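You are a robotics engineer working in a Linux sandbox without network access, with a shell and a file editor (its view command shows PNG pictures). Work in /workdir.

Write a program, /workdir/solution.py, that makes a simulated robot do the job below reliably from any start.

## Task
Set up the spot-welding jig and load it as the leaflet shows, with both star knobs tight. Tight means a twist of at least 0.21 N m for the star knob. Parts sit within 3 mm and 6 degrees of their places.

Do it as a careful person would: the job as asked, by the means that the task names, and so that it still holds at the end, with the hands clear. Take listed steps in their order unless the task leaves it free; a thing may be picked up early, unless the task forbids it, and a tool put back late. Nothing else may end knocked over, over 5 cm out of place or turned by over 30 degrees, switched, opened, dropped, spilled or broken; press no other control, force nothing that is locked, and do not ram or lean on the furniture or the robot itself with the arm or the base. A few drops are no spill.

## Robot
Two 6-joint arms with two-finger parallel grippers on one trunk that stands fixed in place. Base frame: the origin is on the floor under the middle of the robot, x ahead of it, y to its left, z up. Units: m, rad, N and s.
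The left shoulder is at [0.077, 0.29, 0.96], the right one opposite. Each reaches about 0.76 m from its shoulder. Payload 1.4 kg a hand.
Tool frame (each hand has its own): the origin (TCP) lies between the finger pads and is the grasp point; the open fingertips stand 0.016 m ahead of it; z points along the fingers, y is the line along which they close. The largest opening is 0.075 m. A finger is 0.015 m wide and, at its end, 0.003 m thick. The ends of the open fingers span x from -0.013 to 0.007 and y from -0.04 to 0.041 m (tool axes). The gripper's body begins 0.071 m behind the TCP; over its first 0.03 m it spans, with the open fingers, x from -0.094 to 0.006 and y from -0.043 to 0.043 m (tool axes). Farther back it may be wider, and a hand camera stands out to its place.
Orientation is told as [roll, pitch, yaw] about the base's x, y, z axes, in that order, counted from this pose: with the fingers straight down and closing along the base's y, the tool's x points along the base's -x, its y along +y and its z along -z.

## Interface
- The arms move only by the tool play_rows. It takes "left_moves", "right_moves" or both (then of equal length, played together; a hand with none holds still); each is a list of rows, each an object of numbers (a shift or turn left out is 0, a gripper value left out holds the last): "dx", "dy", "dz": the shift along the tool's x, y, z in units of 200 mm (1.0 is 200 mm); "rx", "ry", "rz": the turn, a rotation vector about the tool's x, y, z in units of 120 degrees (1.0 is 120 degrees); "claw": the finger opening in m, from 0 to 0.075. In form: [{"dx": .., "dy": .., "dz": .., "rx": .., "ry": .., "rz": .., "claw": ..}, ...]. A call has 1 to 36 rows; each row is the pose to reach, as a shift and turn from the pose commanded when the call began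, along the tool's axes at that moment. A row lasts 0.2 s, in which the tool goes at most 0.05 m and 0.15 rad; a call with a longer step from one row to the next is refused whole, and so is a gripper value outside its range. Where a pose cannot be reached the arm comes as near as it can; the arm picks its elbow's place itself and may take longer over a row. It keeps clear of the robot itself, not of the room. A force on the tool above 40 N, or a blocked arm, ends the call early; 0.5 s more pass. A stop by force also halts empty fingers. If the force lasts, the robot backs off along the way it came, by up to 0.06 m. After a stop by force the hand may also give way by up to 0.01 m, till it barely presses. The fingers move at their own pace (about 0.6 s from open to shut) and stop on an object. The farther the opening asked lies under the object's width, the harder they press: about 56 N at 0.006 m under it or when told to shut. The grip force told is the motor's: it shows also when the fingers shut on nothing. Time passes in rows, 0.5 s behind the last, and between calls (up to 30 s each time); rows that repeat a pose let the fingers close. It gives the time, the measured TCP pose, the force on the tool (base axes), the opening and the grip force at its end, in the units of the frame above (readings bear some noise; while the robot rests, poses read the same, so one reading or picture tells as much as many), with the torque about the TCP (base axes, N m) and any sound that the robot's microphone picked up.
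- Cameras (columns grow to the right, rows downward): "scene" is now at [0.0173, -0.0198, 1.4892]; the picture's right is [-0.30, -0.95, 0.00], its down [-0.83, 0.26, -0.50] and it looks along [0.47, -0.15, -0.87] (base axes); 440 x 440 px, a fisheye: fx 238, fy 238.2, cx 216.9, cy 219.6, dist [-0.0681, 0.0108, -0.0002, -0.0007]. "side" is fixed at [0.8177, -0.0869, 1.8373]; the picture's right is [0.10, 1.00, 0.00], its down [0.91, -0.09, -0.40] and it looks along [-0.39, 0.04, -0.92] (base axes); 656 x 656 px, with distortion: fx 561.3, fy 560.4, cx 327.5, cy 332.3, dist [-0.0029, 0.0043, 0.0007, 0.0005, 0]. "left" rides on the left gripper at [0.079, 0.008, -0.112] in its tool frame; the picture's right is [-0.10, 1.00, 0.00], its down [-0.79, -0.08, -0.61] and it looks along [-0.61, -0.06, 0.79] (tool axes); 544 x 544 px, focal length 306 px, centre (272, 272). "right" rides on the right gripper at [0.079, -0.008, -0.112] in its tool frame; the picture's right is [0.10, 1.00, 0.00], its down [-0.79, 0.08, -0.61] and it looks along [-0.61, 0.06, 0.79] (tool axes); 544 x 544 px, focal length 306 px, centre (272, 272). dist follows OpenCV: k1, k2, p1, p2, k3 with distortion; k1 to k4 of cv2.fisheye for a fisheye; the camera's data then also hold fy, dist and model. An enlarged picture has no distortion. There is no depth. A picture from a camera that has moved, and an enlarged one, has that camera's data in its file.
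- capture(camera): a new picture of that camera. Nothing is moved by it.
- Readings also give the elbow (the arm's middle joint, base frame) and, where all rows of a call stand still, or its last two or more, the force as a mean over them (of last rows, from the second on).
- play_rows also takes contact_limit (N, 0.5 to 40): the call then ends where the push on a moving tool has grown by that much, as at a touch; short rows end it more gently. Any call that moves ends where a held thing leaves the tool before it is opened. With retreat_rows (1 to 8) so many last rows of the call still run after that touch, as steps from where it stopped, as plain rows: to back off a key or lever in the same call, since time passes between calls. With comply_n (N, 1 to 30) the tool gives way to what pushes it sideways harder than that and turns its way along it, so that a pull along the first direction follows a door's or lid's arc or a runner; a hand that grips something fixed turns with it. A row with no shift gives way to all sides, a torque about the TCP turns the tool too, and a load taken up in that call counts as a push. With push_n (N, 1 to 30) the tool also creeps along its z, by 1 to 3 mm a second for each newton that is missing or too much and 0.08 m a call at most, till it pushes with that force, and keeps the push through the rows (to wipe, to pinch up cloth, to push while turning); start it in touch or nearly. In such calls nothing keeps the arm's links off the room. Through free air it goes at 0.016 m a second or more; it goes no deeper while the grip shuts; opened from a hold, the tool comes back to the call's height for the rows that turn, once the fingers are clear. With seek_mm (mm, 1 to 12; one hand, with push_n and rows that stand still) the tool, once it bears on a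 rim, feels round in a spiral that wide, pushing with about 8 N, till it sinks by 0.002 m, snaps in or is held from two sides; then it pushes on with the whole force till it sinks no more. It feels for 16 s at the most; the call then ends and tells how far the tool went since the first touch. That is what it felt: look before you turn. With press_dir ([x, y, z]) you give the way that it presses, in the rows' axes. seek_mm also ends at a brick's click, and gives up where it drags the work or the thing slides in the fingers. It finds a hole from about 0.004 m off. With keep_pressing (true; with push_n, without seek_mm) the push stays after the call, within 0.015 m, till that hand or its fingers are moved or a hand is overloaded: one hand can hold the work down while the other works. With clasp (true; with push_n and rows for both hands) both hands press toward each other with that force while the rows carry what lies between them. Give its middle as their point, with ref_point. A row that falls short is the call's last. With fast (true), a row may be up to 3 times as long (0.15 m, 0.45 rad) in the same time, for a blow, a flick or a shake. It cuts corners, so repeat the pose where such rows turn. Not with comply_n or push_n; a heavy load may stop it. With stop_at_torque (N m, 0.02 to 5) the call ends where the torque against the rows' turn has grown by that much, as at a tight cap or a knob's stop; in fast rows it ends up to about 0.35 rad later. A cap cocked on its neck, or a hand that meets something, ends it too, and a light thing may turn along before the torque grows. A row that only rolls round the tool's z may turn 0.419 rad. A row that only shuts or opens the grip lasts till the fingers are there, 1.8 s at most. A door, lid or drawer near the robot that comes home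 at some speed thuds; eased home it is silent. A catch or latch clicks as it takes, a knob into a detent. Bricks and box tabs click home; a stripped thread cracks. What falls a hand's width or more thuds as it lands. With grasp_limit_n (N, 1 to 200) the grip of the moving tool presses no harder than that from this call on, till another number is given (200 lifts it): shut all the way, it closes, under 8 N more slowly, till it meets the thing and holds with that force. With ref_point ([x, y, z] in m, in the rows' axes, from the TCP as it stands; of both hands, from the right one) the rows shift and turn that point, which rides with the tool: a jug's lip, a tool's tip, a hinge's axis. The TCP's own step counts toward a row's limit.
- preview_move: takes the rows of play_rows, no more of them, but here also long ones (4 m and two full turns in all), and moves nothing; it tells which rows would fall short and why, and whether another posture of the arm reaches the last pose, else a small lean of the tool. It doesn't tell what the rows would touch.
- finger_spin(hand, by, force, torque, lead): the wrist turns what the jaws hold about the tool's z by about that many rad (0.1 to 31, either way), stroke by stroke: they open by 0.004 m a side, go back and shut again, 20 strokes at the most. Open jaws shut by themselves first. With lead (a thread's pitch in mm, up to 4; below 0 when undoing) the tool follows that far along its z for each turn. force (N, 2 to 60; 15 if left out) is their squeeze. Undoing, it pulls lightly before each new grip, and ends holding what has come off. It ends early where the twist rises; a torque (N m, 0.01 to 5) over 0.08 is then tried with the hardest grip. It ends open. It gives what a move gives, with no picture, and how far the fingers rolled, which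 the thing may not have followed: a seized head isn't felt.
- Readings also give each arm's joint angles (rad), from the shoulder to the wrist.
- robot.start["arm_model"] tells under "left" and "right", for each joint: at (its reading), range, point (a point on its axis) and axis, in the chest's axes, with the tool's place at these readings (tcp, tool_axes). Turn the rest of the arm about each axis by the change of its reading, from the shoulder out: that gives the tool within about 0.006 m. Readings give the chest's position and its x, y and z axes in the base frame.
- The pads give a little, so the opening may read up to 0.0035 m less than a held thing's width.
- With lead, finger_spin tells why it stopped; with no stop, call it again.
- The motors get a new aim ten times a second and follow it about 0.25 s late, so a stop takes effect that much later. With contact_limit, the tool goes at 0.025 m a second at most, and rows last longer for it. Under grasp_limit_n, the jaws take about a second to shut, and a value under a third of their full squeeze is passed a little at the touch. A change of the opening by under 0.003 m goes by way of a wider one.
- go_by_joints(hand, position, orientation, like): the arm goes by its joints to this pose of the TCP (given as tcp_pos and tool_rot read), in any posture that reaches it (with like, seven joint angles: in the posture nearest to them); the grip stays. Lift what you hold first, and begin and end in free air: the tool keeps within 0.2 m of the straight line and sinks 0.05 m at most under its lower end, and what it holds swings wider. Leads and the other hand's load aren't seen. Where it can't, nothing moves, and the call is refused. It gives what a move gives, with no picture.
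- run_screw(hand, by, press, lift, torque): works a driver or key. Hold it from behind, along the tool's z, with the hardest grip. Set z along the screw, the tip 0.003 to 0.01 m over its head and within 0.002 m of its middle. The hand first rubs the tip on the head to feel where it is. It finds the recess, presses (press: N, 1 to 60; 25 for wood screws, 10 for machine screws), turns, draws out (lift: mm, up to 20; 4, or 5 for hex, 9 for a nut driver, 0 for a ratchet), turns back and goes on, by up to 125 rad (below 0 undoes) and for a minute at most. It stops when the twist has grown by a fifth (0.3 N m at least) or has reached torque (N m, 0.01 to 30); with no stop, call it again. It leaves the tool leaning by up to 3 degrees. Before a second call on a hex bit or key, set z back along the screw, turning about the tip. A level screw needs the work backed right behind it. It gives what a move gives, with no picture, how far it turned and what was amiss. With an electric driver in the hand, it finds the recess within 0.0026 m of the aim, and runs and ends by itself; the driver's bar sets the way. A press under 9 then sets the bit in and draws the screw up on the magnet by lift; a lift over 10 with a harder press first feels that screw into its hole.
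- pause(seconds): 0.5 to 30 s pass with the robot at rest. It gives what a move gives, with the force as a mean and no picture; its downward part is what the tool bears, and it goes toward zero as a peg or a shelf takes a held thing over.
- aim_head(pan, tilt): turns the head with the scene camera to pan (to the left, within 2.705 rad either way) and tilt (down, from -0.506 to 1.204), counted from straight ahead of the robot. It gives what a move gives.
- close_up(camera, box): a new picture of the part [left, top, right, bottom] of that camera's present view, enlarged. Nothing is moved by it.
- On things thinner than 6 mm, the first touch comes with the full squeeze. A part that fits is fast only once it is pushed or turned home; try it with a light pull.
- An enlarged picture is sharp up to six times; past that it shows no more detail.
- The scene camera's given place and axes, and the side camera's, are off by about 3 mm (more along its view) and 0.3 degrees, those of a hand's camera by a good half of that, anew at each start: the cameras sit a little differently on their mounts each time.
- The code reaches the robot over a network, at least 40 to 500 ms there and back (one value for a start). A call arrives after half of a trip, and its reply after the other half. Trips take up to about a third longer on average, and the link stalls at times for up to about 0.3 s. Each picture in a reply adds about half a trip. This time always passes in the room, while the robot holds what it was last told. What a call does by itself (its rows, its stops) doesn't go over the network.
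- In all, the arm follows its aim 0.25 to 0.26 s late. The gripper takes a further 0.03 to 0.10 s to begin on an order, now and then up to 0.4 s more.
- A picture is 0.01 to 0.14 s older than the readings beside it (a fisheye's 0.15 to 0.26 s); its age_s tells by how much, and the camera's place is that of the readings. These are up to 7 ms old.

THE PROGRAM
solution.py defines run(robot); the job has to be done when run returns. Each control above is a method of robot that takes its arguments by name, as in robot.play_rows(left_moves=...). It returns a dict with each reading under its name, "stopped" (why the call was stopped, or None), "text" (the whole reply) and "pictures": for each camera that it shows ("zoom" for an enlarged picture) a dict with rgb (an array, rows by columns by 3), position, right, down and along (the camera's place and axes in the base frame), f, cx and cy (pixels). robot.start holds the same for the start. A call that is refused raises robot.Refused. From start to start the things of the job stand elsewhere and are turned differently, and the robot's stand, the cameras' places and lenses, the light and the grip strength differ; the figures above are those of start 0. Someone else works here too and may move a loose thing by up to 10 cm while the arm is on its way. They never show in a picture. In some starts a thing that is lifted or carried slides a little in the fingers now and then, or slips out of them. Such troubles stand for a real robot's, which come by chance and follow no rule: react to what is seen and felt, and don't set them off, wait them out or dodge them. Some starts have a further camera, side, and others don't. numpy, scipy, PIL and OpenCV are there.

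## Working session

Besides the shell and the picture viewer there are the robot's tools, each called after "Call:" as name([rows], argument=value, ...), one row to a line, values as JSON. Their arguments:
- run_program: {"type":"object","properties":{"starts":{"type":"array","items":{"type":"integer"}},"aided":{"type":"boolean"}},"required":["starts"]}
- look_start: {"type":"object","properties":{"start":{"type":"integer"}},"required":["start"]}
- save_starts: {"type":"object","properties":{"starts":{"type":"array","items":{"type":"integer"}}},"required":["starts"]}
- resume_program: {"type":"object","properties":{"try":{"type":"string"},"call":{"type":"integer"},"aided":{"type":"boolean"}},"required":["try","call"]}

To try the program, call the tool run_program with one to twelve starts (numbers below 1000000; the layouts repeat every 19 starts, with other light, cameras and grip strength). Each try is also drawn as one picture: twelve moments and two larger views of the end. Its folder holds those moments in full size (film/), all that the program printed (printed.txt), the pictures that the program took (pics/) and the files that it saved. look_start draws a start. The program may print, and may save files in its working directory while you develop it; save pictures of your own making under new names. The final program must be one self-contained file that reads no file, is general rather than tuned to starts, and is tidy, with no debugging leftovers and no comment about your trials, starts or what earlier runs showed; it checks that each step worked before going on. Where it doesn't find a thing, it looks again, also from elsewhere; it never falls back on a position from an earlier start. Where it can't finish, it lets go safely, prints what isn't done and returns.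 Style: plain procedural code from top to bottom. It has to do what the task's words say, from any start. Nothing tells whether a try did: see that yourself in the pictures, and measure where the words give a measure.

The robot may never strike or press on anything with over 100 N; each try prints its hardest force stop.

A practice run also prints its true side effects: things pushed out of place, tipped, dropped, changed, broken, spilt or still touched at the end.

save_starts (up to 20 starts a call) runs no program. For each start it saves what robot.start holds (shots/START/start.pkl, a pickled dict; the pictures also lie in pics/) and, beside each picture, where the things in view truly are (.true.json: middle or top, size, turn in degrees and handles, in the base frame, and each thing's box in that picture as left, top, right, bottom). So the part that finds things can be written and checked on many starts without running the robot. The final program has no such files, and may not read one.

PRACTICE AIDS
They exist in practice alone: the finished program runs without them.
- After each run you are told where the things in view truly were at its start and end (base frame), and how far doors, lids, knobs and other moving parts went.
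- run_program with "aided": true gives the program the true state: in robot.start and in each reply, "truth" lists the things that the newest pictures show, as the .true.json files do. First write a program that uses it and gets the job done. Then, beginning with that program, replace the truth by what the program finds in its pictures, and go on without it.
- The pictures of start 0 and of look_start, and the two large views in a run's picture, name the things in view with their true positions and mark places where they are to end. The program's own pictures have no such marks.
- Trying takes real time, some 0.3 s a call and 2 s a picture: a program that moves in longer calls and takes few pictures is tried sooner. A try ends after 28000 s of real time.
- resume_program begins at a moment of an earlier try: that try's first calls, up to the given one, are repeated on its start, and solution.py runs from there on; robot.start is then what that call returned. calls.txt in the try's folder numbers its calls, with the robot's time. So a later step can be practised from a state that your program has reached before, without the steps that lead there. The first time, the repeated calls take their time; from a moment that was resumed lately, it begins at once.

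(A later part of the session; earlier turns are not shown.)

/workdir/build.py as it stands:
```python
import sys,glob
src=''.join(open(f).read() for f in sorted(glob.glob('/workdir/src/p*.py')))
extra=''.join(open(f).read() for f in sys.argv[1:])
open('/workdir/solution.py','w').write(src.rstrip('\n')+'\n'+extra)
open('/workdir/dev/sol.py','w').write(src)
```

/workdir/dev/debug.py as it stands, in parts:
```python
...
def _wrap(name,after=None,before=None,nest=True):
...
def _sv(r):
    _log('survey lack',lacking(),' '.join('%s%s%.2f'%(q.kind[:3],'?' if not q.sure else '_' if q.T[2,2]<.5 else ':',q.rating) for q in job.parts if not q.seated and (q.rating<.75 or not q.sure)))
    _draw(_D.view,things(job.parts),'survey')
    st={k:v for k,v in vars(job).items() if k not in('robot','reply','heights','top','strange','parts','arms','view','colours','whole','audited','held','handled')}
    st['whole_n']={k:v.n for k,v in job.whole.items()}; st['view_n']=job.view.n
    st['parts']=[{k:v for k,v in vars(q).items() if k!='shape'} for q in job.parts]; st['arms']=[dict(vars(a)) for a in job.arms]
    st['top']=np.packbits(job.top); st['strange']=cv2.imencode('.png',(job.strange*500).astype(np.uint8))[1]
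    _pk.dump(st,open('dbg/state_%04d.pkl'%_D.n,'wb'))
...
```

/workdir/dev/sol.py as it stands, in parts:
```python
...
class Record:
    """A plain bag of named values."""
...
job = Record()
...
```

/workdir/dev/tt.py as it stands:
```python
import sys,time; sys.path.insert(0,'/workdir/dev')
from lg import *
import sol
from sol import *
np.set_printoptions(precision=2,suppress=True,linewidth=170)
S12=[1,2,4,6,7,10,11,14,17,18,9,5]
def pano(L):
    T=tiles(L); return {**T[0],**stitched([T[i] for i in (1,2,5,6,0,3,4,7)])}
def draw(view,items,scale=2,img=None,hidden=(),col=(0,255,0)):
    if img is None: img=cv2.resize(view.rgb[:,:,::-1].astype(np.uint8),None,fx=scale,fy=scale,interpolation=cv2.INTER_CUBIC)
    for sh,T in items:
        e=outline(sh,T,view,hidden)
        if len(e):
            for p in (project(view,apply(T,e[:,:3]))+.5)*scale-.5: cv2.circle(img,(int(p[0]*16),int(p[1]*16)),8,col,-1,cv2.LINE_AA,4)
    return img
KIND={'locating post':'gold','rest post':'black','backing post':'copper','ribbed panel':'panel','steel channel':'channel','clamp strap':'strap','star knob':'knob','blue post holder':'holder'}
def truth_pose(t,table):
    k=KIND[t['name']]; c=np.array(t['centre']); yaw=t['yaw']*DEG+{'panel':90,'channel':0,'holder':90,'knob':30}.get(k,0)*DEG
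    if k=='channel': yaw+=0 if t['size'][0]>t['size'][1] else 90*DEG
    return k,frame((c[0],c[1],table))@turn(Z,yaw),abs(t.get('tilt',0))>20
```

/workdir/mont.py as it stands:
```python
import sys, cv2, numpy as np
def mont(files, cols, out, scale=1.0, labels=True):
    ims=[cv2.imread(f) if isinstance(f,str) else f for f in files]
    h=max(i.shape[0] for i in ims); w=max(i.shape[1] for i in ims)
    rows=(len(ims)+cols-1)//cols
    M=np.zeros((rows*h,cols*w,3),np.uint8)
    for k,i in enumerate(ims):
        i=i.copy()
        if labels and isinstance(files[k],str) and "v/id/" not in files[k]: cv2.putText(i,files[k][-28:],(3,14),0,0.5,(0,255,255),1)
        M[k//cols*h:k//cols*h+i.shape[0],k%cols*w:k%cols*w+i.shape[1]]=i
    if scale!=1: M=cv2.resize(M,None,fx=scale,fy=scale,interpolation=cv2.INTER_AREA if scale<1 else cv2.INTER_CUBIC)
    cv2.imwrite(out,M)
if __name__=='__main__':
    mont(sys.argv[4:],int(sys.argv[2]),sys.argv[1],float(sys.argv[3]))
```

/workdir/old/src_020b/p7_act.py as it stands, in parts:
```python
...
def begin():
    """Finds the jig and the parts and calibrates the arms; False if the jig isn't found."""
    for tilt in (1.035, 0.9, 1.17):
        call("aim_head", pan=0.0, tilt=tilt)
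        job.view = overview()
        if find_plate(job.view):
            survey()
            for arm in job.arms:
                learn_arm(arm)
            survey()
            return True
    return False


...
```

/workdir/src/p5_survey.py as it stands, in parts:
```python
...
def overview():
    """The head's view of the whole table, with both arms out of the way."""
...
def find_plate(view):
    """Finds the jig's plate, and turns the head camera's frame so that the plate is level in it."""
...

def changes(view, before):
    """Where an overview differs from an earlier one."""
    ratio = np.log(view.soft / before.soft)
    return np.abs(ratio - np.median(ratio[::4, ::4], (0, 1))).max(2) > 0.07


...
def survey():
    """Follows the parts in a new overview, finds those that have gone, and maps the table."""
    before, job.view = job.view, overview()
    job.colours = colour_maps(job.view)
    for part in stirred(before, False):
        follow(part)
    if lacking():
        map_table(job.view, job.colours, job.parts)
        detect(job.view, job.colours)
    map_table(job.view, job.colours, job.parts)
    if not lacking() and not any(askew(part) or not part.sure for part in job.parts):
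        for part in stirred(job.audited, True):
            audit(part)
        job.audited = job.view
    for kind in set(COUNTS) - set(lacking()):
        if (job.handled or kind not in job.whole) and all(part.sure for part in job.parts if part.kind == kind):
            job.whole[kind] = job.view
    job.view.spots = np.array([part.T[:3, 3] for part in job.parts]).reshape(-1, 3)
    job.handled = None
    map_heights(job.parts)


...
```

```bash
cd /workdir && sed -n 320,620p src/p7_act.py; cat dev/debug.py
```

```text
    return [turn(Z, yaw * DEG) @ turn(Y, lean * DEG) @ turn(X, roll * DEG)
            for roll in rolls for lean in leans for yaw in range(0, 360, 20)]


FALLEN = {"panel": lying([0], (0, 12)), "channel": lying((0, 90, 180), (0, 28)) + lying([90], [-28]),
          "strap": lying((0, 90), (0, 25, -25)), "knob": lying((0, 180))[::7] + lying((44, 90, 125)),
          **{kind: lying((0, 180))[::9] + lying((70, 90, 110)) for kind in POSTS}}


def suspects(kind):
    """Pixels of the overview at which a lost part of this kind may lie, the likeliest first."""
    view, odd = job.view, ~job.colours["wood"]
    if kind in job.whole:
        moved = [part for part in job.parts if not part.seated and norm(job.whole[kind].spots - part.T[:3, 3]).min() > 5 * MM]
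        odd &= changes(view, job.whole[kind]) & (silhouettes(view, things(moved)[1:], 2) == 0)
    else:
        odd &= silhouettes(view, things(job.parts), 4) == 0
    odd = cv2.morphologyEx(cv2.morphologyEx(odd.astype(np.uint8), cv2.MORPH_OPEN, disc(1)), cv2.MORPH_CLOSE, disc(5))
    count, labels = cv2.connectedComponents(odd)
    weights, found = job.colours[kind] + 0.1, []
    area = np.prod(np.ptp(SHAPES[kind].corners[:, :2], axis=0)) * (view.f / norm(view.T[:3, 3] - job.plate[:3, 3])) ** 2
    for blob in (labels == label for label in range(1, count)):
        pixel = np.average(np.argwhere(blob)[:, ::-1], 0, weights[blob])
        if 25 < blob.sum() < 8 * area and cv2.dilate(job.top, disc(8))[cell(on_level(view, pixel[None], job.table + 0.02)[0])]:
            found.append((min(weights[blob].sum(), area) * min(2 * area / blob.sum(), 1), pixel))
    return [pixel for _, pixel in sorted(found, key=lambda pair: -pair[0])]


def dropped(sh, attitude, pixel):
    """Poses in which a thing of this attitude shows at the overview's pixel, from on the table to on top of what lies there."""
    levels = job.table + np.arange(0.002, 0.11, 0.003)
    poses = frame(np.vstack([on_level(job.view, pixel[None], z) for z in levels])) @ attitude @ frame(-Z * sh.middle)
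    lowest = (apply(poses, sh.corners)[..., 2].min(1) > job.table - 3 * MM).argmax()
    highest = (clearance(poses, np.vstack([sh.skin, sh.edges[:, :3]]), 2) > -2 * MM).argmax()
    return poses[lowest:max(lowest, highest) + 1][::-1]


def view_from_above(spot, size):
    """A picture of this spot from the hand that sees it best, or None."""
    points, options = spot + patch((-0.5, 0, 0.5), (-0.5, 0, 0.5), 0) * size, []
    for arm in calibrated():
        poses, shown = viewpoints(arm, points, 0.05)
        away = spot - (poses @ arm.mount)[:, :3, 3]
        merits = shown - 2 * norm(away) - 3 * norm(away[:, :2]) + RANDOM.normal(0, 0.03, len(poses))
        options += zip(merits, [arm] * len(poses), poses)
    if not options:
        return None
    _, arm, T = max(options, key=lambda option: option[0])
    travel(arm, T, claw=0.075)
    view = hand_view(arm)
    view.zoom = 2
    park(arm)
    return view


def identify(kind, pixel, guesses):
    """Fits a part, any way up, near a pixel of the overview and in a picture from the hand; None if none is there."""
    sh, size = SHAPES[kind], np.ptp(SHAPES[kind].corners, axis=0).max()
    map_heights(job.parts, strange=False)
    spot, rays = centre_of(sh, dropped(sh, np.eye(4), pixel)[0]), [dropped(sh, attitude, pixel) for attitude in FALLEN[kind]]
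    cv2.circle(job.strange, [int(i) for i in cell(spot)[::-1]], int(size / 2 / CELL), spot[2] - job.table + 0.03, -1)
    map_heights(job.parts)
    close = view_from_above(spot, size + 0.04)
    if close is None:
        return None
    views, hidden, colours = [job.view, close], solids_of(things(job.parts)), [job.colours[kind], colour_maps(close)[kind]]
    if kind in job.whole:
        colours[0] = colours[0] * (1 + changes(job.view, job.whole[kind])) / 2
    starts = [poses[agreement(sh, poses, views, 3, hidden, colours).argmax()] for poses in rays]
    sigma = doubt(size / MM / 12 + 2, 5, 9, 9)
    for shrinks, kept in (((4, 3, 2) if size > 0.07 else (2, 2, 1), 12), ((2, 1, 1), 5)):
        found = [search(sh, T, views, frame(centre_of(sh, T)), sigma, shrinks, hidden, 400, colours) for T in starts]
        starts, sigma = [T for T, _ in sorted(found, key=lambda pair: -pair[1])[:kept]], sigma / 2
    best, most = None, 0.2
    for T in starts + [T for T in guesses if norm(centre_of(sh, T) - spot) < size / 2 + 0.025]:
        fit = refine([(sh, np.eye(4))], T, views, frame(centre_of(sh, T)), doubt(2, 2, 3, 3), hidden=hidden)
        merit = fit.share ** 2 * agreement(sh, fit.T[None], views, 1, hidden, colours)[0] * min(fit.count / 150, 1)
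        known = any(norm(centre_of(part.shape, part.T) - centre_of(sh, fit.T)) < 8 * MM for part in job.parts)
        if fit.share > 0.6 and fit.count > 60 and merit > most and not known:
            best, most = fit.T, merit
    return best if best is None else lifted(best, max(job.table - apply(best, sh.corners)[:, 2].min(), 0))


def look_for(step):
    """Takes a close look at a part that is in doubt, or at the likeliest place of one that is lost."""
    part = next((part for part in job.parts if part.kind == step.kind and not part.sure), None)
    job.parts = others_than(part)
    pixels, guesses = suspects(step.kind), list(open_slots(step))
    if part:
        outer = project(job.view, apply(part.T, part.shape.corners))
        pixels = [pixel for pixel in pixels if (pixel > outer.min(0) - 8).all() and (pixel < outer.max(0) + 8).all()]
        pixels, guesses = [*pixels[:1], project(job.view, centre_of(part.shape, part.T)[None])[0]], [part.T] + guesses
    T = identify(step.kind, pixels[step.searches % len(pixels)], guesses) if pixels else None
    step.searches += T is None
    if T is not None:
        part = part or new_part(step.kind, T, 0)
        part.T = T
    fit = part and reexamine(part, doubt(0.5, 0, 0, 0))
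    if T is not None or (part and fit.share > 0.7):
        check_seat(part, part.T, open_slots(step))
        part.sure, part.rating = True, fit.rating
        job.parts.append(part)


# ---------------------------------------------------------------- the job

def slot(x, y, z, yaw=0):
    return frame(np.array((x, y, z)) * MM) @ turn(Z, yaw * DEG)


# The leaflet's steps: kind of part, its places on the plate, and how deep it goes over its guide.
STEPS = [("gold", [slot(x, y, -14) for x in (-50, 50) for y in (-50, 50)], 14 * MM),
         ("copper", [slot(0, y, -14) for y in (-50, 50)], 14 * MM),
         ("black", [slot(0, y, -14) for y in (-100, 100)], 14 * MM),
         ("panel", [slot(0, 0, 28)], 14 * MM),
         ("channel", [slot(0, y, 29.2) for y in (-50, 50)], 13 * MM),
         ("strap", [slot(0, 133 * s, 29.2, 90 * s) for s in (-1, 1)], 22.5 * MM),
         ("knob", [slot(0, 136 * s, (KNOB_SEAT + KNOB_TRAVEL) / MM) for s in (-1, 1)], 2.6 * MM)]


def open_slots(step):
    seated = [part.T for part in job.parts if part.kind == step.kind and part.seated]
    return np.array([T for T in step.slots if all(norm(offset(T, other)[:2]) > 0.01 for other in seated)])


def slack_knobs():
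    return [part for part in job.parts if part.kind == "knob" and part.seated and not part.tight]


def finished(step):
    return len(open_slots(step)) == 0 and not (step.kind == "knob" and slack_knobs())


def check_seat(part, seen, slots):
    """Notes whether the part, as it was seen, sits at one of these places. A knob may be anywhere on its stud."""
    part.seated, room = False, KNOB_TRAVEL * (part.kind == "knob")
    for place in slots if seen is not None else ():
        poses = place @ likenesses(part, "seat")
        misses = offset(seen, poses)
        i = norm(misses[:, 3:]).argmin()
        sunk = np.clip(-misses[i, 2], 0, room)
        if norm(misses[i, :2]) < 4 * MM and abs(misses[i, 2] + sunk) < 4 * MM and norm(misses[i, 3:]) < 9 * DEG:
            part.seated, part.T = True, lifted(poses[i], -sunk)
    part.sure, part.tight = part.seated, part.tight and part.seated


def tighten(knob, slots):
    """Grips a knob that sits on its stud and screws it down. It is tight if the twist rose, and it was felt or is seen to be down."""
    map_heights(others_than(knob), knob)
    table = holds(knob, knob.T[None], ways_to_hold(USUAL_GRASPS["knob"]), "screw")
    if np.isinf(table.costs).all():
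        knob.sure = False
        return
    pick, place = chosen(table, 0, table.costs[0].argmin()), slots[norm(offset(slots, knob.T)[:, :2]).argmin()]
    arm, job.handled = pick.arm, knob
    job.failures.append((arm.name, pick.T @ pick.G))
    if not grip(pick, knob):
        knob.sure = False
        let_go(arm, pick.gap)
        return
    seat = lifted(place, -KNOB_TRAVEL) @ turn(Z, heading(inv(place) @ where(arm) @ inv(pick.G)))
    jig = sight_jig(arm, hand_view(arm), [(knob.shape, pick.T)])
    shift = np.eye(4) if jig is None else jig @ inv(job.plate)
    turned, height, stopped = screw_down(arm, shift @ seat, offset(knob.T, seat)[2], pick.G)
    let_go(arm, KNOB_GAP)
    knob.T = lifted(seat, max(height, 0)) @ turn(Z, turned)
    seen = look_at(arm, knob, knob.T)
    knob.tight = stopped and min(offset(T, seat)[2] for T in (knob.T, seen) if T is not None) < 2.5 * MM
    check_seat(knob, knob.T if knob.tight else seen, [place])


def set_aside(hop, held):
    """Sets a part that won't go to its place down on the table, or else back where it was taken."""
    arm, part = hop.pick.arm, hop.part
    held, goal = put(hop, held, free_places(part, RESTS[part.kind], 24), "stage")
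    if goal is None and holding(hop.pick):
        travel(arm, over(arm, hop.pick.T @ hop.pick.G, HOVER), apply(held, part.shape.edges[::3, :3]))
        put_back(hop.pick)
    part.T, part.sure = hop.pick.T if goal is None else goal, False


def carry_out(hop, depth):
    """Makes one hop, and looks whether a part that was to be seated is so."""
    arm, part, purpose = hop.pick.arm, hop.part, hop.put.purpose
    job.handled, part.T = part, hop.pick.T
    map_heights(job.parts)
    held = take(hop.pick, part)
    if held is None:
        job.failures.append((arm.name, part.T @ hop.pick.G))
        part.sure = False
        let_go(arm, hop.pick.gap)
        return
    map_heights(others_than(part))
    held, goal = put(hop, held, hop.put.T[None], purpose, depth * (purpose == "seat"))
    if goal is None and holding(hop.pick):
        job.failures.append((arm.name, hop.put.T @ hop.put.G))
        set_aside(hop, held)
    let_go(arm, hop.put.gap)
    if goal is not None:
        part.T, part.sure = goal, purpose != "tip" and abs(goal[2, 2] - hop.put.T[2, 2]) < 1e-3
        if purpose == "seat":
            check_seat(part, look_at(arm, part, goal), [goal])


def best_hop(parts, goals):
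    for effort, enough in ((0, 6), (1, np.inf), (2, np.inf)):
        hops = [hop for hop in (plan_hop(part, goals, effort) for part in parts) if hop and hop.cost < enough]
        if hops:
            return min(hops, key=lambda hop: hop.cost)
    return None


def advance(step):
    """Does the next thing that this step needs; False if there is nothing that can be done."""
    parts = [part for part in job.parts if part.kind == step.kind]
    if (len(parts) < len(step.slots) and step.searches < 4) or not all(part.sure for part in parts):
        look_for(step)
    elif step.kind == "knob" and slack_knobs():
        tighten(slack_knobs()[0], step.slots)
    else:
        loose, goals = [part for part in parts if not part.seated], open_slots(step)
        hop = best_hop([part for part in loose if askew(part)], goals) or best_hop(loose, goals)
        if hop is None:
            return False
        carry_out(hop, step.depth)
    map_heights(job.parts)
    return True


def work(steps):
    """Goes on with the first step that is unfinished, till none is left or it has had its share of tries."""
    while not all(finished(step) for step in steps):
        step = next(step for step in steps if not finished(step))
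        if step.tries > 6 * len(step.slots) + 12:
            return
        step.tries += 1
        if not advance(step):
            step.tries, step.searches = step.tries + 3, 0
            for part in job.parts:
                part.sure = part.sure and (part.seated or part.kind != step.kind)
            map_heights(job.parts)
            for arm in job.arms:
                learn_arm(arm)
        survey()


def give_up():
    """Sets down whatever a hand holds, and lets go."""
    for arm in [arm for arm in job.arms if not arm.parked]:
        regain(arm)
        if job.held:
            T = where(arm)
            play(arm, upright_path(arm, T, 0, job.table + 0.02 - T[2, 3], 5 * MM), contact_limit=12)
        let_go(arm, min(finger_gap(arm) + 2 * FINGER_ROOM, 0.075))


def begin():
    """Finds the jig and the parts and calibrates the arms; False if the jig isn't found."""
    for tilt in (1.035, 0.9, 1.17):
        call("aim_head", pan=0.0, tilt=tilt)
        job.view = job.audited = overview()
        if find_plate(job.view):
            survey()
            for arm in job.arms:
                learn_arm(arm)
            survey()
            return True
    return False


def run(robot):
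    job.robot, job.reply, job.levelling = robot, robot.start, np.eye(4)
    job.lens = {key: robot.start["pictures"]["scene"][key] for key in ("f", "cx", "cy", "dist")}
    job.parts, job.failures, job.heights, job.whole, job.held, job.handled = [], [], {}, {}, None, None
    job.arms = [make_arm(name, robot.start) for name in ("left", "right")]
    if not begin():
        print("Nothing is done: the jig's plate was not found.")
        return
    steps = [Record(kind=kind, slots=job.plate @ np.array(slots), depth=depth, tries=0, searches=0) for kind, slots, depth in STEPS]
    try:
        work(steps)
    except robot.Refused as refusal:
        print("The robot refused a move:", refusal)
        give_up()
    left = [step.kind for step in steps if not finished(step)]
    print("Not done: " + ", ".join(left) if left else "The jig is set up and loaded, and both knobs are tight.")


import os as _os, time as _tm, pickle as _pk, traceback as _tb
np.set_printoptions(precision=2,suppress=True,linewidth=200)
_D=Record(n=0,pics=0,t0=_tm.time(),depth=0,k=0,fit=None,fits=[],calls=[])
_os.makedirs('dbg',exist_ok=True)
def _log(*a):
    with open('log.txt','a') as f: f.write('%4d %5.0f '%(_D.n,job.reply.get('time',0))+' '*_D.depth+' '.join(str(x) for x in a)+'\n')
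def _mm(d): return (d*np.r_[[1000]*3,[57.3]*3][:len(d)]).round(1)
def _draw(view,items,tag,hidden=()):
    img=view.rgb[:,:,::-1].astype(np.uint8).copy(); sc=2 if view.size[0]<600 else 1
    img=cv2.resize(img,None,fx=sc,fy=sc,interpolation=cv2.INTER_CUBIC)
    for sh,T in items:
        e=outline(sh,T,view,hidden)
        for p in ((project(view,apply(T,e[:,:3]))+.5)*sc-.5 if len(e) else ()): cv2.circle(img,(int(p[0]*16),int(p[1]*16)),10,(0,255,0),-1,cv2.LINE_AA,4)
    _D.k+=1; cv2.imwrite('dbg/%04d_%03d_%s.jpg'%(_D.n,_D.k,tag),img,[cv2.IMWRITE_JPEG_QUALITY,80])
def _wrap(name,after=None,before=None,nest=True):
    if name not in globals(): return
    f=globals()[name]
    def g(*a,**k):
        if before: before(*a,**k)
        _D.depth+=nest
        try: r=f(*a,**k)
        finally: _D.depth-=nest
        if after: after(r,*a,**k)
        return r
    globals()[name]=g
def _call(r,name,**k):
    _D.n+=1
    if name in('go_by_joints',) or 'push_n' in k: _log('NOTE',name,[l for l in r['text'].split('\n') if not l.startswith(('left_','right_','chest','head','time','left joints','right joints'))])
    if r.get('stopped'): _log('STOP',name,r['stopped'])
    tx=r.get('text',''); extra=[l for l in tx.split('\n') if any(w in l.lower() for w in('sound','heard','thud','click','crack','short','slip'))]
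    if extra: _log('TEXT',' | '.join(extra)[:300])
    _D.calls.append((_D.n,name,k,{a:b for a,b in r.items() if a!='pictures'},{c:{a:b for a,b in p.items() if a!='rgb'} for c,p in r.get('pictures',{}).items()}))
_wrap('call',_call,nest=False)
def _pl(r,arm,j,claw=None,**k):
    if 'stop_at_torque' in k: _log('stroke',r,_mm(offset(reading(arm),forward(arm,j[-1]))),'z %.1f'%((where(arm)[2,3]-job.plate[2,3])*1000),[(t['centre'],t['yaw']) for t in job.reply.get('truth',[]) if 'knob' in t['name'] and norm(t['centre']-where(arm)[:3,3])<.04],'F',job.reply[arm.name+'_force'],'M',job.reply[arm.name+'_wrist_torque'],'gap %.1f'%(finger_gap(arm)*1000))
_wrap('play',_pl,nest=False)
def _ref(r,items,T,views,pivot,sigma,start=None,hidden=(),**k): _D.fit=r; _D.fits=_D.fits[-20:]+[r]; _D.items=items; _D.hidden=hidden
_wrap('refine',_ref,nest=False)
def _fs(): return 'share %.2f n %d'%(_D.fit.share,_D.fit.count)
def _sj(r,arm,view,load=()):
    P=frame(view.tool[:3,3]); _log('jig',arm.name,None if r is None else _mm(offset(r@inv(job.plate)@P,P)),_fs())
    _draw(view,[(sh,_D.fit.T@p) for sh,p in _D.items],'jig',_D.hidden)
_wrap('sight_jig',_sj)
def _hv(r,arm): _D.hv=r
_wrap('hand_view',_hv,nest=False)
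def _sh(T): return 'share %.2f n %d'%next(((f.share,f.count) for f in _D.fits[::-1] if f.T is T),(_D.fit.share,_D.fit.count))
def _bf(r,*a): _D.best=r
_wrap('best_fit',_bf,nest=False)
def _la(r,arm,part,T):
    _log('look',part.kind,None if r is None else _mm(offset(r,T)),_sh(r),'slack %.2f'%joints_for(arm,where(arm))[1]); _draw(_D.hv,[(part.shape,_D.fit.T if r is None else r)],'look',_D.hidden)
_wrap('look_at',_la)
def _ih(r,part,view,held,*a):
    _log('inhand',None if r is None else _mm(offset(r,held)),_sh(_D.best)); _draw(view,[(part.shape,_D.fit.T if r is None else _D.best)],'hand')
_wrap('in_hand',_ih)
_wrap('settle',lambda r,arm,T,*a:_log('settle',_mm(offset(where(arm),T)),'sag',(arm.sag*1000).round()))
_wrap('start_thread',lambda r,arm,T,G:_log('NOTE thread',r,_mm(offset(where(arm),T@turn(Z,-LOBE)@G)),'F',job.reply[arm.name+'_force']))
_wrap('set_down',lambda r,arm,k,T,h,d,press:r or _log('NOTE missed',k,press))
_wrap('regrip',lambda r,arm,axis,G,a,b:_log('regrip',_mm(offset(where(arm),axis@turn(Z,b)@G)),'sag',(arm.sag*1000).round()))
_wrap('press_home',lambda r,arm,T,*a:_log('home',_mm(offset(where(arm),T)),'F',job.reply[arm.name+'_force']))
_wrap('set_fingers',lambda r,arm,g,*a:_log('fingers',round(g*1000),'->',round(finger_gap(arm)*1000,1),job.reply[arm.name+'_finger_force']))
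def _desc(c):
    T=c.T@c.G; return '%s %s yaw%d p%d s%d'%(c.arm.name,T[:3,3].round(3),round(np.arctan2(-T[0,1],T[1,1])/DEG),round(np.arctan2(-T[2,0],-T[2,2])/DEG),round(np.arcsin(T[2,1])/DEG))
def _co(hop,*a):
    _log('HOP',hop.part.kind,_desc(hop.pick),'->',_desc(hop.put),hop.put.purpose,'odd'*hop.pick.grasp.odd,'cost %.1f'%hop.cost,'w %.0f'%(hop.pick.grasp.width*1000),'real %.0f'%(_tm.time()-_D.t0))
_wrap('carry_out',lambda r,hop,*a:_log('RESULT',hop.part.seated or hop.put.purpose!='seat' and 'staged','tight'*int(hop.part.tight)),_co)
def _ov(r): _D.view=r; r.n=_D.n
_wrap('overview',_ov)
def _sv(r):
    _log('survey lack',lacking(),' '.join('%s%s%.2f'%(q.kind[:3],'?' if not q.sure else '_' if q.T[2,2]<.5 else ':',q.rating) for q in job.parts if not q.seated and (q.rating<.75 or not q.sure)))
    _draw(_D.view,things(job.parts),'survey')
    st={k:v for k,v in vars(job).items() if k not in('robot','reply','heights','top','strange','parts','arms','view','colours','whole','audited','held','handled')}
    st['whole_n']={k:v.n for k,v in job.whole.items()}; st['view_n']=job.view.n
    st['parts']=[{k:v for k,v in vars(q).items() if k!='shape'} for q in job.parts]; st['arms']=[dict(vars(a)) for a in job.arms]
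    st['top']=np.packbits(job.top); st['strange']=cv2.imencode('.png',(job.strange*500).astype(np.uint8))[1]
    _pk.dump(st,open('dbg/state_%04d.pkl'%_D.n,'wb'))
_wrap('survey',_sv)
_wrap('rise',lambda r,arm,h:job.held and _log('rise',r,'sag',(arm.sag*1000).round()))
_wrap('screw_down',lambda r,*a:_log('NOTE screwed',r[2],'z %.1f'%(r[1]*1000)))
_wrap('tighten',None,lambda *a:_log('HOP tighten'))
_wrap('set_aside',None,lambda *a:_log('NOTE set aside'))
def _vfa(r,*a): _D.close=r
_wrap('view_from_above',_vfa)
def _id(r,kind,pixel,g):
    best=next((f for f in _D.fits[::-1] if r is not None and norm(f.T[:2,3]-r[:2,3])<1e-9),_D.fit)
    _log('NOTE identify',kind,pixel.round(),None if r is None else (centre_of(SHAPES[kind],r).round(3),'up',r[2,:3].round(2)),'share %.2f n %d'%(best.share,best.count))
    if _D.close: _draw(_D.close,[(SHAPES[kind],best.T)],'ident')
_wrap('identify',_id)
_wrap('audit',lambda r,p:not p.seated and _log('NOTE','audit',p.kind,_fs(),_mm(offset(_D.fit.T,p.T))[:3]))
_wrap('advance',lambda r,st:r or _log('NOTE idle',st.kind))
_run=run
def run(robot):
    try: _run(robot)
    except Exception: _log(_tb.format_exc()); raise
    finally: _log('END real %.0f'%(_tm.time()-_D.t0)); _pk.dump(_D.calls,open('calls.pkl','wb'))
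```

```bash
cd /workdir && ls -la runs/021_start58 runs/021_start59 | head -50; tail -8 runs/021_start58/log.txt; tail -5 runs/021_start58/calls.txt; cat dev/rr.py | head -80; cat dev/t12.py; dmesg 2>/dev/null | tail -5; cat /sys/fs/cgroup/memory.events 2>/dev/null; cat /sys/fs/cgroup/memory.peak 2>/dev/null
```

```text
runs/021_start58:
total 1076
drwxr-xr-x  5 agent agent   4096 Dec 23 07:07 .
drwxr-xr-x 78 agent agent   4096 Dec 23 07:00 ..
-rw-r--r--  1 agent agent   3798 Jan  1  1970 calls.txt
drwxr-xr-x  2 agent agent   4096 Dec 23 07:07 dbg
drwxr-xr-x  2 agent agent   4096 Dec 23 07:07 film
-rw-r--r--  1 agent agent 969310 Jan  1  1970 film.png
-rw-r--r--  1 agent agent   6418 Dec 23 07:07 log.txt
drwxr-xr-x  2 agent agent   4096 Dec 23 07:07 pics
-rw-r--r--  1 agent agent      0 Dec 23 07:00 printed.txt
-rw-r--r--  1 agent agent  96170 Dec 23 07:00 solution.py

runs/021_start59:
total 4220
drwxr-xr-x  5 agent agent    4096 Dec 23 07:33 .
drwxr-xr-x 78 agent agent    4096 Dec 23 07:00 ..
-rw-r--r--  1 agent agent 3152499 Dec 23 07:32 calls.pkl
-rw-r--r--  1 agent agent   15228 Jan  1  1970 calls.txt
drwxr-xr-x  2 agent agent   12288 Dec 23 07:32 dbg
drwxr-xr-x  2 agent agent    4096 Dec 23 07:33 film
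-rw-r--r--  1 agent agent  964362 Jan  1  1970 film.png
-rw-r--r--  1 agent agent   29834 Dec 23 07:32 log.txt
drwxr-xr-x  2 agent agent   20480 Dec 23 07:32 pics
-rw-r--r--  1 agent agent      56 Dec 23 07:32 printed.txt
-rw-r--r--  1 agent agent   96170 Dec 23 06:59 solution.py
 171   474     settle [ 0.1 -0.   0.5 -0.2  0.1  0.3] sag [-2.  1.  1.  0.  2. -0.]
 172   478    home [ 0.   0.5 -1.3 -0.   0.2  0.2] F [0.2, 0.8, 1.8]
 174   481   fingers 38 -> 38.0 0.1
 176   484   look copper [ 0.4  1.  -0.7 -0.2 -0.   0. ] share 0.95 n 125 slack 0.54
 176   484  RESULT True 
 181   493 survey lack [] 
 181   493  HOP copper left [0.33 0.4  0.78] yaw66 p-1 s1 -> left [0.46 0.15 0.78] yaw75 p0 s0 seat  cost 1.9 w 25 real 404
 183   503   look copper [ 0.6 -0.2 -0.5  0.  -0.2 -0. ] share 0.96 n 130 slack 0.78
180 494.4 s close_up
181 495.1 s close_up
182 502.9 s play_rows
183 503.3 s capture
184 507.7 s play_rows
import sys,time,pickle,glob,json,os; sys.path.insert(0,'/workdir/dev'); sys.path.insert(0,'/workdir')
from mont import mont
import sol
from sol import *
np.set_printoptions(precision=2,suppress=True,linewidth=170)
class Run:
    def __init__(s,run,start):
        s.dir=glob.glob(f'/workdir/runs/{run:03d}_start{start}')[0]; s.calls=pickle.load(open(s.dir+'/calls.pkl','rb'))
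        files=sorted((f for f in glob.glob(s.dir+'/pics/*.png') if not os.path.basename(f).startswith('000')),key=lambda f:int(os.path.basename(f).split('_')[0]))
        s.file={}; it=iter(files)
        for n,name,k,r,p in s.calls:
            if name in('capture','close_up'): s.file[n]=next(it)
        s.by={c[0]:c for c in s.calls}
    def pic(s,n):
        p=dict(list(s.by[n][4].values())[0]); p['rgb']=cv2.imread(s.file[n])[:,:,::-1].copy(); return p
    def states(s): return sorted(int(f[-8:-4]) for f in glob.glob(s.dir+'/dbg/state_*.pkl'))
    def state(s,n,views=False):
        st=pickle.load(open(s.dir+'/dbg/state_%04d.pkl'%n,'rb')); vars(job).update(st)
        job.parts=[Record(**q,shape=SHAPES[q['kind']]) for q in st['parts']]; job.arms=[Record(**a) for a in st['arms']]
        job.top=np.unpackbits(st['top'])[:500000].reshape(500,1000); job.strange=cv2.imdecode(st['strange'],0).astype(np.float32)/500
        job.reply=[c[3] for c in s.calls if c[0]<=n and 'left_tcp_pos' in c[3]][-1]; vars(job).setdefault('failures',[]); map_heights(job.parts); job.held=job.handled=None
        for q in job.parts: vars(q).setdefault('sure',True); vars(q).setdefault('tight',False)
        if views: job.view=s.overview(n); job.colours=colour_maps(job.view); job.whole={k:s.overview(m) for k,m in st.get('whole_n',{}).items()}; [setattr(v,'spots',np.array([q['T'][:3,3] for q in pickle.load(open(s.dir+'/dbg/state_%04d.pkl'%st['whole_n'][k],'rb'))['parts']])) for k,v in job.whole.items()]
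    def overview(s,n):
        n=max(c[0] for c in s.calls if c[0]<=n and c[1]=='close_up' and c[2]['camera']=='scene')
        t=[s.pic(i) for i in range(n-3,n+1)]; return make_view(stitched(t),getattr(job,'levelling',np.eye(4))@camera_pose(t[0]))
    def hand(s,n):
        arm=[a for a in job.arms if a.name==s.by[n][2]['camera']][0]; job.reply=[c[3] for c in s.calls if c[0]<=n and 'left_tcp_pos' in c[3]][-1]
        job.robot=Record(capture=lambda camera:{'pictures':{camera:s.pic(n)}}); return arm,hand_view(arm)
def draw(view,items,scale=2,img=None,hidden=(),col=(0,255,0)):
    if img is None: img=cv2.resize(view.rgb[:,:,::-1].astype(np.uint8),None,fx=scale,fy=scale,interpolation=cv2.INTER_CUBIC)
    for sh,T in items:
        e=outline(sh,T,view,hidden)
        if len(e):
            for p in (project(view,apply(T,e[:,:3]))+.5)*scale-.5: cv2.circle(img,(int(p[0]*16),int(p[1]*16)),8,col,-1,cv2.LINE_AA,4)
    return img
def desc(c):
    T=c.T@c.G; return '%s %s yaw%d p%d s%d'%(c.arm.name,T[:3,3].round(3),round(np.arctan2(-T[0,1],T[1,1])/DEG),round(np.arctan2(-T[2,0],-T[2,2])/DEG),round(np.arcsin(T[2,1])/DEG))
def row_pose(row): return nudge(np.array([row[k] for k in ('dx','dy','dz','rx','ry','rz')])*np.r_[[.2]*3,[120*DEG]*3])
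def trace(R,n0,n1,name=None,full=()):
    R.state(n0)
    for n in range(n0+1,n1+1):
        _,nm,k,r,p=R.by[n]
        if 'left_tcp_pos' in r: job.reply=r
        for arm in job.arms:
            rows=k.get(arm.name+'_moves')
            if rows:
                if n in full: print('   ',' '.join(str((true_pose(arm,solve(arm,arm.aim@row_pose(w))[0],arm.errors)[:3,3]*1000).round().astype(int)) for w in rows))
                arm.aim=arm.aim@row_pose(rows[-1])
                print(n,len(rows),'aim',(true_pose(arm,aimed(arm),arm.errors)[:3,3]*1000).round(),'miss',offset(reading(arm),arm.aim)*np.r_[[1000]*3,[57.3]*3],'F',r[arm.name+'_force'],'slack %.2f'%solve(arm,arm.aim)[1],'gap %.1f'%(finger_gap(arm)*1000),[(t['centre'],t['yaw']) for t in r.get('truth',[]) if name and name in t['name']],r['stopped'] or '')
                if r['stopped']: arm.aim=reading(arm)
            if nm=='go_by_joints' and k['hand']==arm.name: arm.aim=frame(k['position'],Rotation.from_euler('xyz',k['orientation']).as_matrix())@DOWN
from tt import *
def world(s,dx=0):
    st=pickle.load(open(f'/workdir/shots/{s}/start.pkl','rb')); job.reply=st
    job.arms=[make_arm(n,st) for n in('left','right')]
    for a in job.arms: a.errors[10]=dx; a.sightings=[0]*5
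    tr=json.load(open(glob.glob(f'/workdir/shots/{s}/pics/*scene*.true.json')[0])); tr=tr['things'] if isinstance(tr,dict) else tr
    h=[t for t in tr if t['name'].startswith('blue')][0]['centre']
    job.table=.74; job.plate=frame(({6:.507,14:.507,17:.557}.get(s,.457),{11:0,18:.2}.get(s,round((h[1]-.275)*20)/20),.758)); job.parts=[]; job.failures=[]
    for t in tr:
        if t['name'] in KIND:
            k,T,ly=truth_pose(t,.74)
            if ly: T=resting(SHAPES[k],ON_SIDE,*T[:2,3],{4:85,5:89,7:88,10:-13,11:-92,18:-8}[s]*DEG,.74)
            job.parts.append(Record(kind=k,shape=SHAPES[k],T=T,seated=False,sure=True,tight=False))
    g=np.stack(np.meshgrid(np.arange(500)*CELL,np.arange(1000)*CELL-1-job.plate[1,3],indexing='ij'))
    leaf=(g[0]>job.plate[0,3]+.25)&(abs(g[1]-.05)<.23)
    job.top=((g[0]>.233)&(abs(g[1])<.64)&~leaf).astype(np.uint8); job.strange=((leaf|((abs(g[1])>.73)&(g[0]>.22)))*TALL).astype(np.float32)
import json
def desc(c):
    T=c.T@c.G; return '%s p%d s%d'%(c.arm.name[0],round(np.arctan2(-T[2,0],-T[2,2])/DEG),round(np.arcsin(T[2,1])/DEG))
if __name__=='__main__':
  for s in [int(a) for a in sys.argv[2:]] or range(19):
    world(s,float(sys.argv[1])); t=time.time(); out=[]; n=0
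    if lacking(): print('lack',lacking())
    for kind,slots,_ in STEPS:
        slots=[job.plate@x for x in slots]; k=0
        while slots and k<12:
            k+=1; P=[p for p in job.parts if p.kind==kind and not p.seated]
            h=best_hop(P,np.array(slots))
            if not h:
                out.append('FAIL:%s%s'%(kind,[p.T[:2,3].round(3).tolist() for p in P]))
                for p,x in zip(P,slots): p.T=x; p.seated=True
                break
            h.final=h.put.purpose=='seat'; h.part.T=h.put.T; n+=1
            h.goal=int(np.argmin([norm(x[:3,3]-h.put.T[:3,3]) for x in slots])) if h.final else None
            if h.goal is not None: slots.pop(h.goal); h.part.seated=True
            if h.goal is None or h.cost>7: out.append('%s(%s>%s%s %.1f)'%(kind[:3],desc(h.pick),desc(h.put)[2:-3],'' if h.goal is not None else '*'+'O'*h.pick.grasp.odd+'T'*(h.put.purpose=='tip'),h.cost))
    print(s,n,'hops',round(time.time()-t),'s',' '.join(out),flush=True)
```

Call:
save_starts(starts=[59,60])

```text
shots/59: start.pkl, pics/000_scene.true.json, pics/000_right.true.json, pics/000_left.true.json, pics/000_side.true.json
shots/60: start.pkl, pics/000_scene.true.json, pics/000_right.true.json, pics/000_left.true.json, pics/000_side.true.json
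```

```bash
cd /workdir/dev && export OMP_NUM_THREADS=1 && (timeout 560 python3 replay.py 21 59 > /tmp/r59.txt 2>&1 & timeout 560 python3 replay.py 21 60 > /tmp/r60.txt 2>&1; wait); cat /tmp/r59.txt; echo; cat /tmp/r60.txt
```

```text
rss at import 109
1 aim_head cpu 0.0 rss 110 peak 110
8 close_up cpu 1.6 rss 207 peak 316
12 play_rows cpu 8.7 rss 321 peak 391
65 play_rows cpu 2.0 rss 398 peak 423
276 play_rows cpu 12.5 rss 342 peak 423
293 close_up cpu 7.4 rss 399 peak 423
297 play_rows cpu 7.6 rss 399 peak 423
308 play_rows cpu 0.9 rss 482 peak 484
317 play_rows cpu 7.1 rss 482 peak 484
336 play_rows cpu 1.2 rss 527 peak 527
358 play_rows cpu 8.2 rss 527 peak 527
393 play_rows cpu 8.2 rss 503 peak 527
410 close_up cpu 6.8 rss 503 peak 527
414 play_rows cpu 10.9 rss 503 peak 527
The jig is set up and loaded, and both knobs are tight.
end 399 527 cpu 180.345736524

rss at import 108
1 aim_head cpu 0.0 rss 109 peak 109
8 close_up cpu 1.4 rss 206 peak 315
12 play_rows cpu 7.8 rss 320 peak 390
67 play_rows cpu 2.0 rss 400 peak 425
115 play_rows cpu 1.2 rss 474 peak 477
329 play_rows cpu 7.8 rss 393 peak 480
386 close_up cpu 6.8 rss 416 peak 480
The jig is set up and loaded, and both knobs are tight.
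end 393 487 cpu 96.218941747
```

```bash
cd /workdir && python3 - <<'EOF'
import re
p='src/p5_survey.py'; s=open(p).read()
s=s.replace('''def changes(view, before):
    """Where an overview differs from an earlier one."""
    ratio = np.log(view.soft / before.soft)
''','''def snapshot():
    """What is kept of the overview to compare later ones with: its picture, and where the parts were."""
    return Record(soft=job.view.soft, spots=np.array([part.T[:3, 3] for part in job.parts]).reshape(-1, 3))


def changes(view, before):
    """Where an overview differs from an earlier one."""
    ratio = np.log(view.soft / before.soft)
''')
s=s.replace('''    before, job.view = job.view, overview()
''','''    before = snapshot()
    job.view = overview()
''')
s=s.replace('''        job.audited = job.view
''','''        job.audited = snapshot()
''')
s=s.replace('''            job.whole[kind] = job.view
    job.view.spots = np.array([part.T[:3, 3] for part in job.parts]).reshape(-1, 3)
''','''            job.whole[kind] = snapshot()
''')
open(p,'w').write(s)
p='src/p7_act.py'; s=open(p).read()
s=s.replace('''        job.view = job.audited = overview()
        if find_plate(job.view):
''','''        job.view = overview()
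        if find_plate(job.view):
            job.audited = snapshot()
''')
open(p,'w').write(s)
p='dev/debug.py'; s=open(p).read()
s=s.replace("def _sv(r):","_wrap('snapshot',lambda r:setattr(r,'n',job.view.n))\ndef _sv(r):")
open(p,'w').write(s)
p='dev/rr.py'; s=open(p).read()
open(p,'w').write(s)
EOF
python3 build.py dev/debug.py; cd dev; export OMP_NUM_THREADS=1; (timeout 500 python3 replay.py 21 60 > /tmp/r60.txt 2>&1 &) ; cd ..; cat dev/show.sh; bash dev/show.sh 021 59 215 420 | cut -c1-190
```

```text
#!/bin/bash
# show.sh RUN START FROM TO
awk -v a=$3 -v b=$4 '$1>=a && $1<=b' /workdir/runs/$(printf %03d $1)_start$2/log.txt | grep -v "go_by_joints\|stroke True" | sed -e 's/; the commanded pose is now the measured one//; s/  */ /g; s/ real [0-9]*$//; s/play_rows stopped //; s/^ *\([0-9]*\) [0-9]*/\1/' | cut -c1-${5:-130}awk: fatal: cannot open file `/workdir/runs/017_start59/log.txt' for reading: No such file or directory
```

```bash
cd /workdir && bash dev/show.sh 21 59 195 420 170 | grep -v "settle\|fingers\|rise"
```

```text
200 survey lack [] 
200 HOP black left [0.61 0.38 0.77] yaw-45 p50 s0 -> left [0.45 0.09 0.78] yaw-15 p50 s0 seat cost 4.6 w 25
203 look black [ 1.9 -2.1 -0.8 -0.1 -0. -0. ] share 0.85 n 131 slack 0.32
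208 inhand [ 1.2 -0.2 -0.8 -0. 0.8 0.1] share 0.83 n 103
211 inhand [ 1.1 0.2 -1.5 -0. 1.3 -0. ] share 0.89 n 95
211 jig left [-0.6 -0.2 0.5 0.1 -0.1 0. ] share 0.87 n 610
214 home [ 0.8 -0.5 -0.8 0.2 -0.1 0.1] F [-1.3, 0.7, 3.1]
218 look black [ 1.4 0.6 -0.1 0.1 -0.1 0. ] share 0.84 n 109 slack 0.68
218 RESULT True 
224 survey lack [] 
224 HOP panel left [ 0.37 -0.14 0.76] yaw-13 p20 s0 -> left [0.45 0.19 0.81] yaw0 p20 s0 seat cost 3.2 w 26
227 look panel None share 0.17 n 283 slack 0.09
229 look panel [ 0.3 -1.4 1.7 -0.2 -0.1 0. ] share 0.98 n 290 slack 0.12
234 inhand [ 0.4 0.1 0. -0.1 0.4 0. ] share 0.99 n 241
237 inhand [-0. 0. -0. 0. -0. -0.] share 0.97 n 240
237 jig left [ 0.6 0.8 0.4 -0.1 0.1 0. ] share 0.90 n 325
239 home [ 0.6 -0.3 0.2 0. -0. -0.1] F [-1.0, 0.2, 1.0]
243 look panel [ 0.9 -0.2 1.3 -0. -0.1 -0.1] share 0.96 n 268 slack 0.72
243 RESULT True 
249 survey lack [] 
249 HOP channel left [0.6 0.14 0.76] yaw-72 p20 s7 -> left [0.43 0.24 0.81] yaw0 p20 s0 seat cost 3.9 w 35
252 look channel [ 4.2 -1.5 0.8 -0.1 -0. -0.4] share 0.99 n 176 slack 0.07
254 look channel [ 0.4 1.5 0.1 -0.1 -0. 0.2] share 1.00 n 176 slack 0.06
260 inhand [-1.5 -0.2 3.5 2.4 -0.8 -0.8] share 0.90 n 166
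263 inhand [ 1.1 0.2 0.6 -0.5 2. 0.4] share 0.84 n 167
263 jig left [-0.3 1.1 -0.4 0. -0. 0.1] share 0.95 n 375
265 home [ 1.6 0.2 -0.9 -0.3 -0.4 -0.2] F [-0.1, -0.4, 1.4]
269 look channel [ 0.8 0.7 -0.5 -0.3 -0.6 0.2] share 0.94 n 161 slack 0.92
269 RESULT True 
275 survey lack [] 
275 HOP channel right [ 0.59 -0.13 0.76] yaw131 p-10 s-14 -> right [ 0.32 -0.05 0.76] yaw120 p-10 s0 stage cost 8.1 w 1
278 look channel [23.3 11.9 11.6 0.4 -0.6 0.7] share 0.91 n 146 slack 0.14
281 RESULT staged 
287 survey lack [] cha?1.14
292 NOTE identify channel [936. 129.] (array([ 0.61, -0.12, 0.75]), 'up', array([-0.01, 0.01, 1. ])) share 0.82 n 374
296 survey lack [] 
296 HOP channel right [ 0.59 -0.13 0.76] yaw-49 p20 s15 -> right [ 0.34 -0.06 0.76] yaw0 p20 s0 stage cost 9.1 w 1
297 STOP in row 36 (right hand): the arm was blocked
298 STOP in row 1 (right hand): the arm was blocked
300 RESULT staged 
307 survey lack [] cha?1.13
312 NOTE identify channel [936. 129.] (array([ 0.62, -0.11, 0.77]), 'up', array([ 0.04, -0.04, 1. ])) share 0.66 n 327
316 survey lack [] cha:0.13
316 HOP channel left [ 0.63 -0.09 0.79] yaw-51 p58 s-2 -> left [0.45 0.16 0.81] yaw0 p56 s0 seat cost 10.9 w 1
319 look channel None share 0.43 n 182 slack 0.06
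321 look channel None share 0.52 n 166 slack 0.07
323 look channel None share 0.55 n 161 slack 0.06
325 look channel None share 0.50 n 167 slack 0.06
329 RESULT False 
335 survey lack [] cha?1.14
340 NOTE identify channel [936. 129.] (array([ 0.61, -0.12, 0.76]), 'up', array([ 0.02, -0.04, -1. ])) share 0.89 n 401
344 survey lack [] cha_0.25
344 NOTE idle channel
348 survey lack [] cha?0.25
353 NOTE identify channel [935. 118.] (array([ 0.61, -0.12, 0.75]), 'up', array([-0. , 0.08, 1. ])) share 0.79 n 365
357 survey lack [] 
357 HOP channel right [ 0.62 -0.11 0.76] yaw130 p-10 s-23 -> right [ 0.33 -0.06 0.76] yaw-30 p-10 s0 stage cost 9.4 w 1
360 look channel [22.8 12.3 2.1 5. -6. 0.7] share 0.95 n 144 slack 0.15
363 RESULT staged 
369 survey lack [] cha?1.07
371 TEXT right hand out of reach, approached as far as the arm can: row 8 (row 8: joint 4 at its end (1 is at the shoulder); short by 0.021 m and 0.07 rad)
375 NOTE identify channel [936. 129.] (array([ 0.59, -0.12, 0.77]), 'up', array([-0. , 0.98, 0.21])) share 0.74 n 413
379 survey lack [] cha_0.49
379 NOTE idle channel
383 survey lack [] cha?0.49
388 NOTE identify channel [943. 131.] (array([ 0.61, -0.12, 0.75]), 'up', array([ 0.02, -0. , 1. ])) share 0.91 n 316
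392 survey lack [] cha:0.16
392 HOP channel right [ 0.6 -0.13 0.76] yaw131 p-31 s-14 -> right [ 0.36 -0.04 0.76] yaw-60 p-30 s0 stage cost 9.4 w 1
395 look channel [22.5 18.1 16. 0. -0. 0.1] share 0.77 n 112 slack 0.19
398 RESULT staged 
404 survey lack [] cha?1.15
409 NOTE identify channel [936. 129.] (array([ 0.61, -0.12, 0.75]), 'up', array([-0.02, -0.07, 1. ])) share 0.76 n 392
413 survey lack [] 
413 HOP channel left [ 0.59 -0.12 0.76] yaw-50 p51 s4 -> left [0.45 0.12 0.81] yaw0 p50 s0 seat cost 9.4 w 1
416 look channel None share 0.36 n 151 slack 0.08
418 look channel [-0.3 -1.9 -1.1 -1.8 3.5 0.4] share 0.95 n 176 slack 0.08
```

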